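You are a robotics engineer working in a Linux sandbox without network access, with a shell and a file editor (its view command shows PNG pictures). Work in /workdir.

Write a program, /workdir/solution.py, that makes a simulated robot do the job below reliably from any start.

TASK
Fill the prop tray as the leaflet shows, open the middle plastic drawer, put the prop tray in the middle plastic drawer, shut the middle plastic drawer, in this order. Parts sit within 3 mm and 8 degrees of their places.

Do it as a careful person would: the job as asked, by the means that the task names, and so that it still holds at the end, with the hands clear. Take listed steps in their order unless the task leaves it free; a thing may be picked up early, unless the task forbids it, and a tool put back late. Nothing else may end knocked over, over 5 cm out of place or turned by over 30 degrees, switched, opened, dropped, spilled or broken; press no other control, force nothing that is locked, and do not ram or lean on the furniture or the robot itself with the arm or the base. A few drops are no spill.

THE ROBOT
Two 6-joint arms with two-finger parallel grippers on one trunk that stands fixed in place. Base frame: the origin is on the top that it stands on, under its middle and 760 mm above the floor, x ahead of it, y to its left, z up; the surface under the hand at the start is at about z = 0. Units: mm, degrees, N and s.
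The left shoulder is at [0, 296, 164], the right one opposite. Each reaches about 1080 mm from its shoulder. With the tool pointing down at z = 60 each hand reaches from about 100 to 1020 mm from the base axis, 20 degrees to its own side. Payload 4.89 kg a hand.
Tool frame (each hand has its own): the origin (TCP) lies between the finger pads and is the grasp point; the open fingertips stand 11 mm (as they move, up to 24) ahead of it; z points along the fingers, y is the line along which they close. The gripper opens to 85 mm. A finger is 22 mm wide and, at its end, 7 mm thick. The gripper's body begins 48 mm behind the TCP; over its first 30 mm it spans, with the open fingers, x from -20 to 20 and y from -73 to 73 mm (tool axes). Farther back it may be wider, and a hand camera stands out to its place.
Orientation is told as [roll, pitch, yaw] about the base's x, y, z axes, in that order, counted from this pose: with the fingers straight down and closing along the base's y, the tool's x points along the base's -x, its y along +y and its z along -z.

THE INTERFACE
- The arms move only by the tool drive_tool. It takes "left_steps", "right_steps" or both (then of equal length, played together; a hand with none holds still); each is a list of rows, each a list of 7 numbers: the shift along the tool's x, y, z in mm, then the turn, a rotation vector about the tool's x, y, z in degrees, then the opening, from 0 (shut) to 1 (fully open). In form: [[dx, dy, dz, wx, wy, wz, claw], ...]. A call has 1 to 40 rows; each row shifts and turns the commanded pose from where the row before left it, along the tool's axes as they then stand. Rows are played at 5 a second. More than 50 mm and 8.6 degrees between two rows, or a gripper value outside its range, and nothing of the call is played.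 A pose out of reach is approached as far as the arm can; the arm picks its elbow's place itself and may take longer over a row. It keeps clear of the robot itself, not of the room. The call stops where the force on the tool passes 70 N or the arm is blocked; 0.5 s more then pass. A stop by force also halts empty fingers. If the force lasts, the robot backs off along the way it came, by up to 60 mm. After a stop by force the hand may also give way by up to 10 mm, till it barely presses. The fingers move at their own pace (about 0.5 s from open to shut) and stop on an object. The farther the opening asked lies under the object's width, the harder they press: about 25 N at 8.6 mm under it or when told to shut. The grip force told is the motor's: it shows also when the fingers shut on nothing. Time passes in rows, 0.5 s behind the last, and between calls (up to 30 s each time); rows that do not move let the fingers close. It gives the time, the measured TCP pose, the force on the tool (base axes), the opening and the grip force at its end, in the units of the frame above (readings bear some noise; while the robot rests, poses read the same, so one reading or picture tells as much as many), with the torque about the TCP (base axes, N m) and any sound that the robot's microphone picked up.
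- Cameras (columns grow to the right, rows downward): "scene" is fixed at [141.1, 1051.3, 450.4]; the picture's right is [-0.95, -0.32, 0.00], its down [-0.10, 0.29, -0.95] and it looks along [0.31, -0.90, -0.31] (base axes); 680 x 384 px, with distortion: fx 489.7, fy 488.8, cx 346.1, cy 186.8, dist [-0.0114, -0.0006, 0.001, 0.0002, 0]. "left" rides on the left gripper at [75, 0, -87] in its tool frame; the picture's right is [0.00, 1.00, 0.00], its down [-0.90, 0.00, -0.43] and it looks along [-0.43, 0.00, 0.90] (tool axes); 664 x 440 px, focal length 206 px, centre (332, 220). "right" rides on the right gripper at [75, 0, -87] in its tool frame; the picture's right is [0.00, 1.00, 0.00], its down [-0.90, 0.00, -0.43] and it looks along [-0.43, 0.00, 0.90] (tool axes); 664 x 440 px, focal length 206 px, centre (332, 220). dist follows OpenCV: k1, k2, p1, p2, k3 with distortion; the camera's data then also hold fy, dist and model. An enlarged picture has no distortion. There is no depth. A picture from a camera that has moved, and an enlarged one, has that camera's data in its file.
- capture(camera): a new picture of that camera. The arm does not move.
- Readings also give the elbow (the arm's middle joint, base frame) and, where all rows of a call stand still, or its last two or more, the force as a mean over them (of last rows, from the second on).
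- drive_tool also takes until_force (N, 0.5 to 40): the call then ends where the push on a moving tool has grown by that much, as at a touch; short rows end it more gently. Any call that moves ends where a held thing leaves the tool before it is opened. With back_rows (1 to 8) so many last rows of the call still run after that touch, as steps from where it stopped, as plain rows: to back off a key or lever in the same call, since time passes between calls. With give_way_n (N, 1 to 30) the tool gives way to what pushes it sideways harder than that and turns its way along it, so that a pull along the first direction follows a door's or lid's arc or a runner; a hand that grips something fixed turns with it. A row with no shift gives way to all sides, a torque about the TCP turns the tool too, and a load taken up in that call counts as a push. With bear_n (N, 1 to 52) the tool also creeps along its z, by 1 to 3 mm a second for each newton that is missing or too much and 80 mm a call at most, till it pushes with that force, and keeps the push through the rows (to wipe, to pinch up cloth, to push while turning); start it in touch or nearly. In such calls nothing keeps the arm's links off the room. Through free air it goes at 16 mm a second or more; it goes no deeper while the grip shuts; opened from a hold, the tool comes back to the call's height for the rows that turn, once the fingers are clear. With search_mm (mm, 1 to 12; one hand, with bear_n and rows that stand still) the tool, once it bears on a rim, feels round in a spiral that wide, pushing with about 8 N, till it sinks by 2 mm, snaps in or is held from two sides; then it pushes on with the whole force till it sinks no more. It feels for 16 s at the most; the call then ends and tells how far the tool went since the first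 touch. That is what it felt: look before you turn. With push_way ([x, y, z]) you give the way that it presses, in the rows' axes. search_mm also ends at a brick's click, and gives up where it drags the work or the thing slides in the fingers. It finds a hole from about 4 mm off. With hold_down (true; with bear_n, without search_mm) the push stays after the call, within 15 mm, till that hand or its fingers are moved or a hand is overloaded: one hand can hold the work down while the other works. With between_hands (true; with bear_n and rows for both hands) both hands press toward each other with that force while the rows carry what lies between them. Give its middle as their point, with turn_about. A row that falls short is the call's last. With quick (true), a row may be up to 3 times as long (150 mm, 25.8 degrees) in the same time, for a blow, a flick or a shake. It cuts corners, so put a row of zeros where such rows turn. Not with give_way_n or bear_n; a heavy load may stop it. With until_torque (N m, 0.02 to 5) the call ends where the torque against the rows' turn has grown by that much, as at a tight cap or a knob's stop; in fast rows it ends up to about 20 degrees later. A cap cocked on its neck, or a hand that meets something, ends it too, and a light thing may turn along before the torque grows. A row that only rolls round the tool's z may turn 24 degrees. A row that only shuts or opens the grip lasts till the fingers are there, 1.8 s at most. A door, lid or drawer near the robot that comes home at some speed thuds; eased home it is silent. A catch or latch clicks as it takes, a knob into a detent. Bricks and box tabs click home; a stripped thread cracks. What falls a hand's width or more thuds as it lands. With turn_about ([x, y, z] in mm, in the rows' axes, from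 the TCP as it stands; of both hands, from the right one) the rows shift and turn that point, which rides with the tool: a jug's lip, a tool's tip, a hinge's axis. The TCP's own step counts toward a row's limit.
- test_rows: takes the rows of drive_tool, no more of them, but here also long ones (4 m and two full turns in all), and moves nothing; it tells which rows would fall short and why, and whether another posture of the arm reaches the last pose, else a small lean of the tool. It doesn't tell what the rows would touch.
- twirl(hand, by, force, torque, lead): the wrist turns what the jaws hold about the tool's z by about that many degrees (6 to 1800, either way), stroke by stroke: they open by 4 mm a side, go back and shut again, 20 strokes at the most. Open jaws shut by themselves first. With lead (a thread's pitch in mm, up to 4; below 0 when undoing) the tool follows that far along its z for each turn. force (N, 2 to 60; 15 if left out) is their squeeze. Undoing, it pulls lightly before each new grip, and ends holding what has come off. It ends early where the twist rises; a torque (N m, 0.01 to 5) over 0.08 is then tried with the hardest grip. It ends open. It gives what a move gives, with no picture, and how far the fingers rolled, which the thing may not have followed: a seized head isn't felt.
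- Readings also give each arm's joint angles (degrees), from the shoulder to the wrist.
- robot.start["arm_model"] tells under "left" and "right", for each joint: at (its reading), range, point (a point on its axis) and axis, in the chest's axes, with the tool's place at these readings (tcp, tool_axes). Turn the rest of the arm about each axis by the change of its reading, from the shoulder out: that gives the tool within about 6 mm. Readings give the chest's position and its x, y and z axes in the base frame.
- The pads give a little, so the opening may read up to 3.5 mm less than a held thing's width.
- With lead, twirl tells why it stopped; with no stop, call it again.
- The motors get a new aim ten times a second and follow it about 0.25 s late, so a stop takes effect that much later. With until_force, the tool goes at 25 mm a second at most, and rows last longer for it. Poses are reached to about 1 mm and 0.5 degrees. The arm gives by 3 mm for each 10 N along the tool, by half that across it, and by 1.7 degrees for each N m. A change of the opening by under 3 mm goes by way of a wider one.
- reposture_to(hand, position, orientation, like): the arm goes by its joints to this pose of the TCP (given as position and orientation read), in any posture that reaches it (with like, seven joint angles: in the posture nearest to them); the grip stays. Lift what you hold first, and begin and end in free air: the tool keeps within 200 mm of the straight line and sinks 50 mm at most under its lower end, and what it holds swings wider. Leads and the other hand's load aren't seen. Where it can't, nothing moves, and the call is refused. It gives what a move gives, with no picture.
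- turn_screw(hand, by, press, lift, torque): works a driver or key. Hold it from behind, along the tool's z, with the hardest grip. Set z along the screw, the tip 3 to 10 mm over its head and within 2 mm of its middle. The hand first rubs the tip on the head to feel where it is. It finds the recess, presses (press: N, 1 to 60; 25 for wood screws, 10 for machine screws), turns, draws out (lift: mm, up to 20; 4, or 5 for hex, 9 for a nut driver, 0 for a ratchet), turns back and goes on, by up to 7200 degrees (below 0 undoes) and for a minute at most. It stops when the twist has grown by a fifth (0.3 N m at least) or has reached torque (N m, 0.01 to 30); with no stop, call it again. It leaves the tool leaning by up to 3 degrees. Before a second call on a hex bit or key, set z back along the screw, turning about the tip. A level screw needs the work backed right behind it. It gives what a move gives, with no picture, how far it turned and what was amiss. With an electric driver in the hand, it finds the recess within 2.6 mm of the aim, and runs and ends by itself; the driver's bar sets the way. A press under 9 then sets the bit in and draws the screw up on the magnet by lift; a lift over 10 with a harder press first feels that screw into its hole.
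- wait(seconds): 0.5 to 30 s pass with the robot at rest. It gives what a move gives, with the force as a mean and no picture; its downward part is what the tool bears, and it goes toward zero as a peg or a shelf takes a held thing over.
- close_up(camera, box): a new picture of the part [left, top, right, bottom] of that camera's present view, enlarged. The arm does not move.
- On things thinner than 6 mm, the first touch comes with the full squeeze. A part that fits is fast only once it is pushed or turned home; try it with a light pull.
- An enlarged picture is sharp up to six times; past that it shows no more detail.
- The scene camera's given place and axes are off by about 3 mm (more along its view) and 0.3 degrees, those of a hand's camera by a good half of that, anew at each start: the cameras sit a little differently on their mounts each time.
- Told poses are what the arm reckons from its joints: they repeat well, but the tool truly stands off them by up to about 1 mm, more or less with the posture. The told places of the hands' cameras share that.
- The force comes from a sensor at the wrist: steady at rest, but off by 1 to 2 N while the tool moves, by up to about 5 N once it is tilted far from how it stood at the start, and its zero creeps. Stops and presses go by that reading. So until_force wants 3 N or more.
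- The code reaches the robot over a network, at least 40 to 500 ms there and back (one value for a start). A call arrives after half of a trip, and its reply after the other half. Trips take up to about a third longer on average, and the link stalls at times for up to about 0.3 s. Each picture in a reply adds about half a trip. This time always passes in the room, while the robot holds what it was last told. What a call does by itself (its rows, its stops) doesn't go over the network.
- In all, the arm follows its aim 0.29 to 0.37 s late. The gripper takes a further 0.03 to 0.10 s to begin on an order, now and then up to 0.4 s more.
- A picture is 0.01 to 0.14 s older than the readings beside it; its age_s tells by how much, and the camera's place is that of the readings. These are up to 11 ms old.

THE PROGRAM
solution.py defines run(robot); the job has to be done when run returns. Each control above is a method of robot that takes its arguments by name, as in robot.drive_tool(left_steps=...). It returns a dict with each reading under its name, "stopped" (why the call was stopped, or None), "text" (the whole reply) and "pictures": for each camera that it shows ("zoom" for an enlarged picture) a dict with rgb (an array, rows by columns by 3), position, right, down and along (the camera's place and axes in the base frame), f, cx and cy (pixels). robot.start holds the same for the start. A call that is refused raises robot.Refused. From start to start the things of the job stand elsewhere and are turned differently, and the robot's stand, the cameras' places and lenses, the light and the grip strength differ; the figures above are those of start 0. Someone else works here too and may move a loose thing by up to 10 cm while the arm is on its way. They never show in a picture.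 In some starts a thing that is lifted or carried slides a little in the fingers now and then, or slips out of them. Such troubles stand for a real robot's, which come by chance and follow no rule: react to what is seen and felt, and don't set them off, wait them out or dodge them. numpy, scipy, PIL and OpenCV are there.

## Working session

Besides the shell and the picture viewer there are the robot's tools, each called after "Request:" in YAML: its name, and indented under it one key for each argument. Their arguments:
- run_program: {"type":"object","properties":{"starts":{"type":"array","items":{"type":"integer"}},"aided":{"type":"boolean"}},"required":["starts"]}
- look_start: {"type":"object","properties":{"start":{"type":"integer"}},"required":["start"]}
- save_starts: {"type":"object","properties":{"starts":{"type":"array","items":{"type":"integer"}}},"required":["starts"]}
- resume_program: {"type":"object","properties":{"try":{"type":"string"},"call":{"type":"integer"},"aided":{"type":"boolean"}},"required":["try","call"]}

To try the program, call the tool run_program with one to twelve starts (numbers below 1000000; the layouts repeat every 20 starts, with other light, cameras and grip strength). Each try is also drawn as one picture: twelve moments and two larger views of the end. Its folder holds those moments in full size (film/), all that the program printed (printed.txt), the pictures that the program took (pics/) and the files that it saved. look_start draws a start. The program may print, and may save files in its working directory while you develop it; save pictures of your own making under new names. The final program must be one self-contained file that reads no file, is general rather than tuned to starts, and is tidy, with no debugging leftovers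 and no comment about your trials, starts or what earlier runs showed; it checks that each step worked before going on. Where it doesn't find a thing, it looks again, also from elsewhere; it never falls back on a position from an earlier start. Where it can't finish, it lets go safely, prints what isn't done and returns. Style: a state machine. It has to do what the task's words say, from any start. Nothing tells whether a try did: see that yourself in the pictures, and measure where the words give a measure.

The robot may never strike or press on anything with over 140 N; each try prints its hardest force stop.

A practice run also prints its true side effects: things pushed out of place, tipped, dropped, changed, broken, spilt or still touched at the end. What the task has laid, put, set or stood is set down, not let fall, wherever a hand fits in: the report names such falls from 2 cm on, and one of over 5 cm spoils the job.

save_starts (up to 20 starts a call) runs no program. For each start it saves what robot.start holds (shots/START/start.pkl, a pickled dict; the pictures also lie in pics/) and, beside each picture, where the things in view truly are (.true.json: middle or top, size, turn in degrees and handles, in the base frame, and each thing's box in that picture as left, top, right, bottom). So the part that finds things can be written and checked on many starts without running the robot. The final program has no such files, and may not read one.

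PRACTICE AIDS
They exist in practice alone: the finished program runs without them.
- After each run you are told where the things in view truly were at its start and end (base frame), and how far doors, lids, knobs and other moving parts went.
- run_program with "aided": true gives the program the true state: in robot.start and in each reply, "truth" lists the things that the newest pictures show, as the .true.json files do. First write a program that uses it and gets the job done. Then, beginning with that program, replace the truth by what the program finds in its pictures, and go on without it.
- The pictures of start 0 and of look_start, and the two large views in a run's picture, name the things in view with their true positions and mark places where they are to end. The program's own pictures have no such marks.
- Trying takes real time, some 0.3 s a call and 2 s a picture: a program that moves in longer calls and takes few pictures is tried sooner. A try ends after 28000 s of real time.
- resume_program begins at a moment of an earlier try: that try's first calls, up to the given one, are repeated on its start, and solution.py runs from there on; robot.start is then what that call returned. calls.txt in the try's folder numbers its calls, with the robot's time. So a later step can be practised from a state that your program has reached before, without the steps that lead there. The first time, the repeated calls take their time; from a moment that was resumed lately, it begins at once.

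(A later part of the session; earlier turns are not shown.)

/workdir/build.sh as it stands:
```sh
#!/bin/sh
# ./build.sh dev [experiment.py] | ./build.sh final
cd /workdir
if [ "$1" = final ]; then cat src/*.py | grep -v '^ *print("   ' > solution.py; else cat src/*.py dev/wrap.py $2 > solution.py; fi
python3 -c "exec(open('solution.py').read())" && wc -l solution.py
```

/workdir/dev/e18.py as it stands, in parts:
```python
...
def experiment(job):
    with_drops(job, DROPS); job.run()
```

View /workdir/v/a.png

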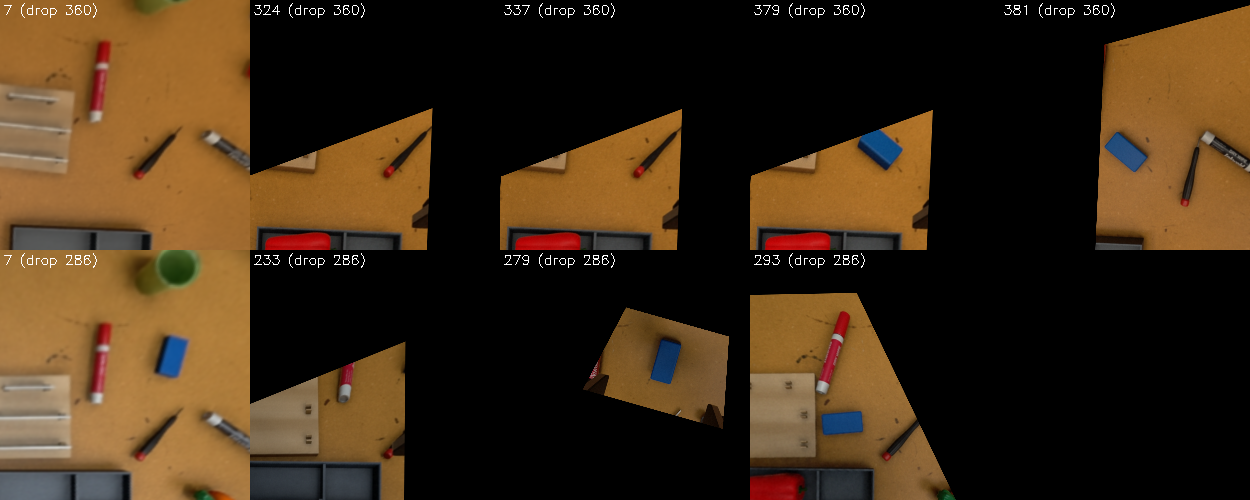

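```bash
cd /workdir; rm -rf dev/src_047; cp -r src dev/src_047; (echo 'DROPS = ("long divider", "short divider", "wooden bar")'; sed 's/with_drops(job, DROPS)/with_drops(job, DROPS, 0.45, 1.0)/' dev/e18.py) > dev/e21.py; ./build.sh dev dev/e21.py
```

```text
2117 solution.py
```

Request:
run_program:
  starts: [60,61,62,67,70,72]
  aided: true

```text
start 60: the program ran to its end; ended at 830 s after 391 calls; force stops 0; side effects: none; picture: runs/048_start60/film.png
truly, at the start (base frame, mm): prop tray middle [292.0, 22.0, 28.0], turned 170.0 degrees; long divider middle [484.0, 82.0, 22.0], turned -101.0 degrees; long divider middle [528.0, 73.0, 22.0], turned -101.0 degrees; short divider middle [573.0, 64.0, 22.0], turned -101.0 degrees; toy carrot middle [343.0, -284.0, 20.0], turned -3.0 degrees; toy eggplant middle [344.0, -191.0, 16.0], turned 114.0 degrees; toy pepper middle [609.0, -140.0, 22.0], turned -140.0 degrees; toy lemon middle [269.0, -372.0, 25.0], turned -7.0 degrees; flat wooden bar middle [591.0, -305.0, 8.0], turned -85.0 degrees; coffee pod middle [404.0, -492.0, 22.0], turned 163.0 degrees; toy carrot middle [283.0, 416.0, 20.0], turned -27.0 degrees; toy eggplant middle [247.0, 270.0, 16.0], turned 145.0 degrees; toy lemon middle [358.0, 247.0, 25.0], turned 162.0 degrees; coffee pod middle [423.0, 375.0, 22.0], turned -47.0 degrees; middle plastic drawer middle [730.0, -578.0, 136.0], slid to 0.0 (shut 0.0, open 210.0); middle plastic drawer inside top [709.0, -535.0, 122.0], turned -154.0 degrees
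truly, at the end (base frame, mm): prop tray middle [294.0, 6.0, 28.0], turned 165.0 degrees; long divider middle [341.0, 23.0, 14.0], turned 165.0 degrees; long divider middle [228.0, -144.0, 10.0], turned 165.0 degrees; short divider middle [353.0, -15.0, 6.0], turned 162.0 degrees; toy carrot middle [343.0, -284.0, 20.0], turned -3.0 degrees; toy eggplant middle [344.0, -191.0, 16.0], turned 114.0 degrees; toy pepper middle [609.0, -140.0, 22.0], turned -140.0 degrees; toy lemon middle [269.0, -372.0, 25.0], turned -7.0 degrees; flat wooden bar middle [591.0, -305.0, 8.0], turned -85.0 degrees; coffee pod middle [404.0, -492.0, 22.0], turned 163.0 degrees; toy carrot middle [283.0, 416.0, 20.0], turned -27.0 degrees; toy eggplant middle [247.0, 270.0, 16.0], turned 145.0 degrees; toy lemon middle [358.0, 247.0, 25.0], turned 162.0 degrees; coffee pod middle [423.0, 375.0, 22.0], turned -47.0 degrees; middle plastic drawer middle [730.0, -578.0, 136.0], slid to 0.0 (shut 0.0, open 210.0); middle plastic drawer inside top [709.0, -535.0, 122.0], turned -154.0 degrees
truly, parts that move: middle plastic drawer slides from 0 (shut) to 210 (open) mm: 0 at the start, 0 to 0 on the way, 0 at the end; top plastic drawer slides from 0 (shut) to 210 (open) mm: 0 at the start, 0 to 0 on the way, 0 at the end
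PLACE: TEST DROP long divider at row 11 of 15
PLACE: stopped in row 3 (right hand): the held thing left the tool
PLACE: TEST DROP short divider at row 12 of 15
PICK: the long divider has slipped out
PICK: something is in the way of the fingertips
PICK: something is in the way of the fingertips
PICK: something is in the way of the fingertips
PICK: something is in the way of the fingertips
PICK: something is in the way of the fingertips
PICK: something is in the way of the fingertips
PICK: something is in the way of the fingertips
PICK: something is in the way of the fingertips
PICK: something is in the way of the fingertips
PICK: something is in the way of the fingertips
PICK: the fingers did not close on the long divider
Not done: the long divider is not in its place; the short divider is not in its place; the eggplant is not in its place; the pepper is not in its place; the carrot is not in its place; the wooden bar

start 61: the program ran to its end; ended at 1245 s after 519 calls; force stops 0; side effects: none; picture: runs/048_start61/film.png
truly, at the start (base frame, mm): prop tray middle [268.0, -95.0, 28.0], turned -82.0 degrees; long divider middle [429.0, -43.0, 22.0], turned -89.0 degrees; long divider middle [474.0, -43.0, 22.0], turned -89.0 degrees; short divider middle [519.0, -42.0, 22.0], turned -89.0 degrees; toy carrot middle [269.0, -419.0, 20.0], turned -13.0 degrees; toy eggplant middle [317.0, -262.0, 16.0], turned 171.0 degrees; toy pepper middle [569.0, -396.0, 22.0], turned -123.0 degrees; toy lemon middle [253.0, -513.0, 25.0], turned 116.0 degrees; flat wooden bar middle [545.0, -282.0, 8.0], turned -92.0 degrees; coffee pod middle [473.0, -625.0, 22.0], turned 22.0 degrees; toy carrot middle [400.0, 117.0, 20.0], turned -159.0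 degrees; toy eggplant middle [397.0, 241.0, 16.0], turned -52.0 degrees; toy lemon middle [293.0, 241.0, 25.0], turned 95.0 degrees; coffee pod middle [283.0, 83.0, 22.0], turned -30.0 degrees; middle plastic drawer middle [732.0, -601.0, 136.0], slid to 0.0 (shut 0.0, open 210.0); middle plastic drawer inside top [694.0, -573.0, 122.0], turned -126.0 degrees
truly, at the end (base frame, mm): prop tray middle [692.0, -573.0, 150.0], turned -126.0 degrees; long divider middle [694.0, -523.0, 136.0], turned -126.0 degrees; long divider middle [740.0, -557.0, 136.0], turned -126.0 degrees; toy carrot middle [269.0, -419.0, 20.0], turned -13.0 degrees; toy eggplant middle [317.0, -262.0, 16.0], turned 171.0 degrees; toy pepper middle [763.0, -575.0, 149.0], turned -126.0 degrees; toy lemon middle [253.0, -513.0, 25.0], turned 116.0 degrees; flat wooden bar middle [655.0, -625.0, 134.0], turned -126.0 degrees; coffee pod middle [473.0, -625.0, 22.0], turned 22.0 degrees; toy carrot middle [670.0, -506.0, 146.0], turned -126.0 degrees; toy eggplant middle [717.0, -540.0, 142.0], turned -125.0 degrees; toy lemon middle [608.0, -593.0, 152.0], turned 56.0 degrees; coffee pod middle [703.0, -658.0, 149.0], turned -23.0 degrees; middle plastic drawer middle [732.0, -602.0, 136.0], slid to -0.0 (shut 0.0, open 210.0); marker cap middle [403.0, -413.0, 10.0], turned -124.0 degrees; marker middle [431.0, -372.0, 9.0], turned -124.0 degrees
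truly, parts that move: middle plastic drawer slides from 0 (shut) to 210 (open) mm: 0 at the start, 0 to 204.2 on the way, -0 at the end; top plastic drawer slides from 0 (shut) to 210 (open) mm: 0 at the start, 0 to 0.2 on the way, 0.2 at the end
PLACE: TEST DROP long divider at row 5 of 9
PLACE: TEST DROP short divider at row 9 of 11
PLACE: TEST DROP wooden bar at row 6 of 14
PICK: stopped in row 12 (right hand): the force on the tool changed by as much as was asked
STOW: stopped in row 13 (right hand): the held thing left the tool
The job is done.

start 62: the program ran to its end; ended at 1049 s after 452 calls; force stops 0; side effects: none; picture: runs/048_start62/film.png
truly, at the start (base frame, mm): prop tray middle [187.0, 19.0, 28.0], turned -80.0 degrees; long divider middle [368.0, 54.0, 22.0], turned -75.0 degrees; long divider middle [412.0, 65.0, 22.0], turned -75.0 degrees; short divider middle [455.0, 77.0, 22.0], turned -75.0 degrees; toy carrot middle [256.0, -271.0, 20.0], turned -48.0 degrees; toy eggplant middle [210.0, -177.0, 16.0], turned -4.0 degrees; toy pepper middle [532.0, -287.0, 22.0], turned -82.0 degrees; toy lemon middle [346.0, -481.0, 25.0], turned -105.0 degrees; flat wooden bar middle [563.0, 71.0, 8.0], turned -108.0 degrees; coffee pod middle [252.0, -418.0, 22.0], turned 70.0 degrees; toy carrot middle [294.0, 235.0, 20.0], turned -105.0 degrees; toy lemon middle [240.0, 417.0, 25.0], turned 20.0 degrees; coffee pod middle [405.0, 296.0, 22.0], turned -125.0 degrees; middle plastic drawer middle [674.0, -430.0, 136.0], slid to 0.0 (shut 0.0, open 210.0); top plastic drawer middle [674.0, -430.0, 216.0], slid to 0.0 (shut 0.0, open 210.0); small plastic cabinet middle [677.0, -432.0, 158.0], turned -131.0 degrees
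truly, at the end (base frame, mm): prop tray middle [637.0, -398.0, 150.0], turned -132.0 degrees; long divider middle [644.0, -348.0, 136.0], turned -132.0 degrees; long divider middle [686.0, -386.0, 136.0], turned -132.0 degrees; short divider middle [573.0, -427.0, 136.0], turned 48.0 degrees; toy carrot middle [256.0, -271.0, 20.0], turned -48.0 degrees; toy eggplant middle [662.0, -365.0, 141.0], turned -126.0 degrees; toy pepper middle [708.0, -405.0, 149.0], turned -131.0 degrees; toy lemon middle [552.0, -408.0, 152.0], turned 48.0 degrees; flat wooden bar middle [596.0, -444.0, 134.0], turned -133.0 degrees; coffee pod middle [252.0, -418.0, 22.0], turned 70.0 degrees; toy carrot middle [621.0, -328.0, 146.0], turned -132.0 degrees; toy eggplant middle [160.0, 238.0, 16.0], turned -45.0 degrees; toy lemon middle [240.0, 417.0, 25.0], turned 20.0 degrees; coffee pod middle [638.0, -483.0, 149.0], turned -154.0 degrees; middle plastic drawer middle [674.0, -430.0, 136.0], slid to -0.0 (shut 0.0, open 210.0); top plastic drawer middle [674.0, -430.0, 216.0], slid to 0.1 (shut 0.0, open 210.0)
truly, parts that move: middle plastic drawer slides from 0 (shut) to 210 (open) mm: 0 at the start, 0 to 202.9 on the way, -0 at the end; top plastic drawer slides from 0 (shut) to 210 (open) mm: 0 at the start, 0 to 0.1 on the way, 0.1 at the end
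PLACE: TEST DROP long divider at row 5 of 10
PLACE: TEST DROP short divider at row 5 of 11
PICK: the carrot is not where it was
PLACE: TEST DROP wooden bar at row 13 of 15
The job is done.

start 67: the program ran to its end; ended at 764 s after 365 calls; force stops 0; side effects: none; picture: runs/048_start67/film.png
truly, at the start (base frame, mm): prop tray middle [313.0, 56.0, 28.0], turned 16.0 degrees; long divider middle [480.0, 65.0, 22.0], turned -90.0 degrees; long divider middle [525.0, 65.0, 22.0], turned -90.0 degrees; short divider middle [570.0, 65.0, 22.0], turned -90.0 degrees; toy carrot middle [330.0, -389.0, 20.0], turned -48.0 degrees; toy eggplant middle [249.0, -205.0, 16.0], turned 171.0 degrees; toy pepper middle [603.0, -158.0, 22.0], turned 144.0 degrees; toy lemon middle [321.0, -528.0, 25.0], turned 107.0 degrees; flat wooden bar middle [658.0, 125.0, 8.0], turned 45.0 degrees; coffee pod middle [497.0, -488.0, 22.0], turned 30.0 degrees; toy carrot middle [413.0, 462.0, 20.0], turned -176.0 degrees; toy eggplant middle [305.0, 203.0, 16.0], turned 1.0 degrees; toy lemon middle [297.0, 401.0, 25.0], turned -75.0 degrees; coffee pod middle [483.0, 391.0, 22.0], turned -165.0 degrees; middle plastic drawer middle [810.0, -465.0, 136.0], slid to 0.0 (shut 0.0, open 210.0); middle plastic drawer inside top [792.0, -421.0, 122.0], turned -157.0 degrees
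truly, at the end (base frame, mm): prop tray middle [278.0, 1.0, 28.0], turned 10.0 degrees; long divider middle [244.0, -34.0, 14.0], turned -170.0 degrees; long divider middle [234.0, 22.0, 14.0], turned -170.0 degrees; short divider middle [342.0, 7.0, 6.0], turned 30.0 degrees; toy carrot middle [330.0, -389.0, 20.0], turned -48.0 degrees; toy eggplant middle [249.0, -205.0, 16.0], turned 171.0 degrees; toy pepper middle [603.0, -158.0, 22.0], turned 144.0 degrees; toy lemon middle [321.0, -528.0, 25.0], turned 107.0 degrees; flat wooden bar middle [658.0, 125.0, 8.0], turned 45.0 degrees; coffee pod middle [497.0, -488.0, 22.0], turned 30.0 degrees; toy carrot middle [413.0, 462.0, 20.0], turned -176.0 degrees; toy eggplant middle [305.0, 203.0, 16.0], turned 1.0 degrees; toy lemon middle [297.0, 401.0, 25.0], turned -75.0 degrees; coffee pod middle [483.0, 391.0, 22.0], turned -165.0 degrees; middle plastic drawer middle [810.0, -465.0, 136.0], slid to 0.0 (shut 0.0, open 210.0); middle plastic drawer inside top [792.0, -421.0, 122.0], turned -157.0 degrees
truly, parts that move: middle plastic drawer slides from 0 (shut) to 210 (open) mm: 0 at the start, 0 to 0 on the way, 0 at the end
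PLACE: TEST DROP long divider at row 6 of 13
PLACE: TEST DROP short divider at row 9 of 13
Not done: the short divider is not in its place; the eggplant is not in its place; the pepper is not in its place; the carrot is not in its place; the wooden bar is not in its place; the coffee pod is

start 70: the program ran to its end; ended at 893 s after 481 calls; force stops 0; side effects: none; picture: runs/048_start70/film.png
truly, at the start (base frame, mm): prop tray middle [302.0, -11.0, 28.0], turned 80.0 degrees; long divider middle [450.0, 13.0, 22.0], turned -88.0 degrees; long divider middle [495.0, 15.0, 22.0], turned -88.0 degrees; short divider middle [540.0, 16.0, 22.0], turned -88.0 degrees; toy carrot middle [378.0, -548.0, 20.0], turned 7.0 degrees; toy eggplant middle [377.0, -227.0, 16.0], turned 148.0 degrees; toy pepper middle [606.0, -292.0, 22.0], turned -115.0 degrees; toy lemon middle [510.0, -558.0, 25.0], turned -157.0 degrees; flat wooden bar middle [704.0, -5.0, 8.0], turned -13.0 degrees; coffee pod middle [468.0, -428.0, 22.0], turned 100.0 degrees; toy carrot middle [388.0, 189.0, 20.0], turned 101.0 degrees; toy eggplant middle [489.0, 183.0, 16.0], turned 18.0 degrees; toy lemon middle [278.0, 196.0, 25.0], turned 99.0 degrees; coffee pod middle [300.0, 378.0, 22.0], turned -159.0 degrees; middle plastic drawer middle [795.0, -481.0, 136.0], slid to 0.0 (shut 0.0, open 210.0); top plastic drawer middle [795.0, -481.0, 216.0], slid to 0.0 (shut 0.0, open 210.0)
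truly, at the end (base frame, mm): prop tray middle [336.0, 53.0, 34.0], turned 66.0 degrees; long divider middle [337.0, 8.0, 21.0], turned -123.0 degrees; long divider middle [290.0, 29.0, 27.0], turned -118.0 degrees; short divider middle [460.0, 255.0, 10.0], turned 46.0 degrees; toy carrot middle [378.0, -548.0, 20.0], turned 7.0 degrees; toy eggplant middle [377.0, -227.0, 16.0], turned 148.0 degrees; toy pepper middle [606.0, -292.0, 22.0], turned -115.0 degrees; toy lemon middle [510.0, -558.0, 25.0], turned -157.0 degrees; flat wooden bar middle [704.0, -5.0, 8.0], turned -13.0 degrees; coffee pod middle [468.0, -428.0, 22.0], turned 100.0 degrees; toy carrot middle [387.0, 191.0, 20.0], turned 109.0 degrees; toy eggplant middle [489.0, 183.0, 16.0], turned 18.0 degrees; toy lemon middle [271.0, 195.0, 25.0], turned 99.0 degrees; middle plastic drawer middle [795.0, -481.0, 136.0], slid to 0.0 (shut 0.0, open 210.0); middle plastic drawer inside top [767.0, -442.0, 122.0], turned -144.0 degrees; marker cap middle [453.0, -363.0, 10.0], turned -124.0 degrees
truly, parts that move: middle plastic drawer slides from 0 (shut) to 210 (open) mm: 0 at the start, 0 to 0 on the way, 0 at the end; top plastic drawer slides from 0 (shut) to 210 (open) mm: 0 at the start, 0 to 0 on the way, 0 at the end
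PLACE: TEST DROP long divider at row 5 of 9
PLACE: TEST DROP short divider at row 8 of 10
PLACE: the divider does not go into its slots
PLACE: stopped in row 5 (left hand): the force on the tool changed by as much as was asked
PLACE: the divider does not go into its slots
PLACE: the divider does not go into its slots
PLACE: stopped in row 5 (left hand): the force on the tool changed by as much as was asked
PLACE: the divider does not go into its slots
PLACE: the divider does not go into its slots
PLACE: the divider does not go into its slots
PLACE: the divider does not go into its slots
PLACE: the divider does not go into its slots
PLACE: the divider does not go into its slots
PLACE: stopped in row 5 (left hand): the force on the tool changed by as much as was asked
Not done: the short divider is not in its place; the eggplant is not in its place; the pepper is not in its place; the carrot is not in its place; the wooden bar is not in its place; the coffee pod is

start 72: the program ran to its end; ended at 1191 s after 570 calls; force stops 0; side effects: none; picture: runs/048_start72/film.png
truly, at the start (base frame, mm): prop tray middle [203.0, -91.0, 28.0], turned -132.0 degrees; long divider middle [435.0, -10.0, 22.0], turned -91.0 degrees; long divider middle [480.0, -11.0, 22.0], turned -91.0 degrees; short divider middle [525.0, -11.0, 22.0], turned -91.0 degrees; toy carrot middle [296.0, -373.0, 20.0], turned -12.0 degrees; toy eggplant middle [214.0, -474.0, 16.0], turned 57.0 degrees; toy pepper middle [537.0, -382.0, 22.0], turned -110.0 degrees; toy lemon middle [472.0, -570.0, 25.0], turned 34.0 degrees; flat wooden bar middle [649.0, -392.0, 8.0], turned 5.0 degrees; coffee pod middle [342.0, -480.0, 22.0], turned -53.0 degrees; toy carrot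 middle [217.0, 200.0, 20.0], turned -159.0 degrees; toy eggplant middle [425.0, 295.0, 16.0], turned -176.0 degrees; toy lemon middle [295.0, 299.0, 25.0], turned 64.0 degrees; coffee pod middle [418.0, 129.0, 22.0], turned 89.0 degrees; middle plastic drawer middle [741.0, -487.0, 136.0], slid to 0.0 (shut 0.0, open 210.0); middle plastic drawer inside top [704.0, -457.0, 122.0], turned -128.0 degrees
truly, at the end (base frame, mm): prop tray middle [243.0, -116.0, 28.0], turned -140.0 degrees; long divider middle [256.0, -67.0, 14.0], turned -140.0 degrees; long divider middle [293.0, -111.0, 14.0], turned -140.0 degrees; short divider middle [175.0, -135.0, 14.0], turned -140.0 degrees; toy carrot middle [296.0, -373.0, 20.0], turned -12.0 degrees; toy eggplant middle [214.0, -474.0, 16.0], turned 57.0 degrees; toy pepper middle [310.0, -134.0, 26.0], turned -141.0 degrees; toy lemon middle [472.0, -570.0, 25.0], turned 34.0 degrees; flat wooden bar middle [303.0, -83.0, 21.0], turned -139.0 degrees; coffee pod middle [342.0, -480.0, 22.0], turned -53.0 degrees; toy carrot middle [241.0, -48.0, 24.0], turned -140.0 degrees; toy eggplant middle [253.0, -88.0, 20.0], turned -132.0 degrees; toy lemon middle [295.0, 299.0, 25.0], turned 64.0 degrees; coffee pod middle [418.0, 129.0, 22.0], turned 89.0 degrees; middle plastic drawer middle [743.0, -487.0, 136.0], slid to 0.1 (shut 0.0, open 210.0); middle plastic drawer inside top [706.0, -457.0, 122.0], turned -129.0 degrees
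truly, parts that move: middle plastic drawer slides from 0 (shut) to 210 (open) mm: 0 at the start, 0 to 0.1 on the way, 0.1 at the end
PLACE: TEST DROP long divider at row 8 of 10
PLACE: stopped in row 5 (right hand): the force on the tool changed by as much as was asked
PLACE: stopped in row 5 (right hand): the force on the tool changed by as much as was asked
PLACE: stopped in row 5 (right hand): the force on the tool changed by as much as was asked
PLACE: stopped in row 5 (right hand): the force on the tool changed by as much as was asked
PLACE: the divider does not go home
PLACE: TEST DROP short divider at row 5 of 12
PICK: no wooden bar is in sight and in reach
PLACE: TEST DROP wooden bar at row 12 of 15
SLIDE_CLEAR: something is in the way of the fingertips
SLIDE_CLEAR: something is in the way of the fingertips
SLIDE_CLEAR: something is in the way of the fingertips
SLIDE_CLEAR: something is in the way of the fingertips
SLIDE_CLEAR: something is in the way of the fingertips
SLIDE_CLEAR: something is in the way of the fingertips
SLIDE_CLEAR: something is in the way of the fingertips
SLIDE_CLEAR: something is in the way of the fingertips
Not done: the eggplant is not in its place; the carrot is not in its place; the wooden bar is not in its place; the coffee pod is not in its place; the lemon is not in its place; the tray is not in th
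```

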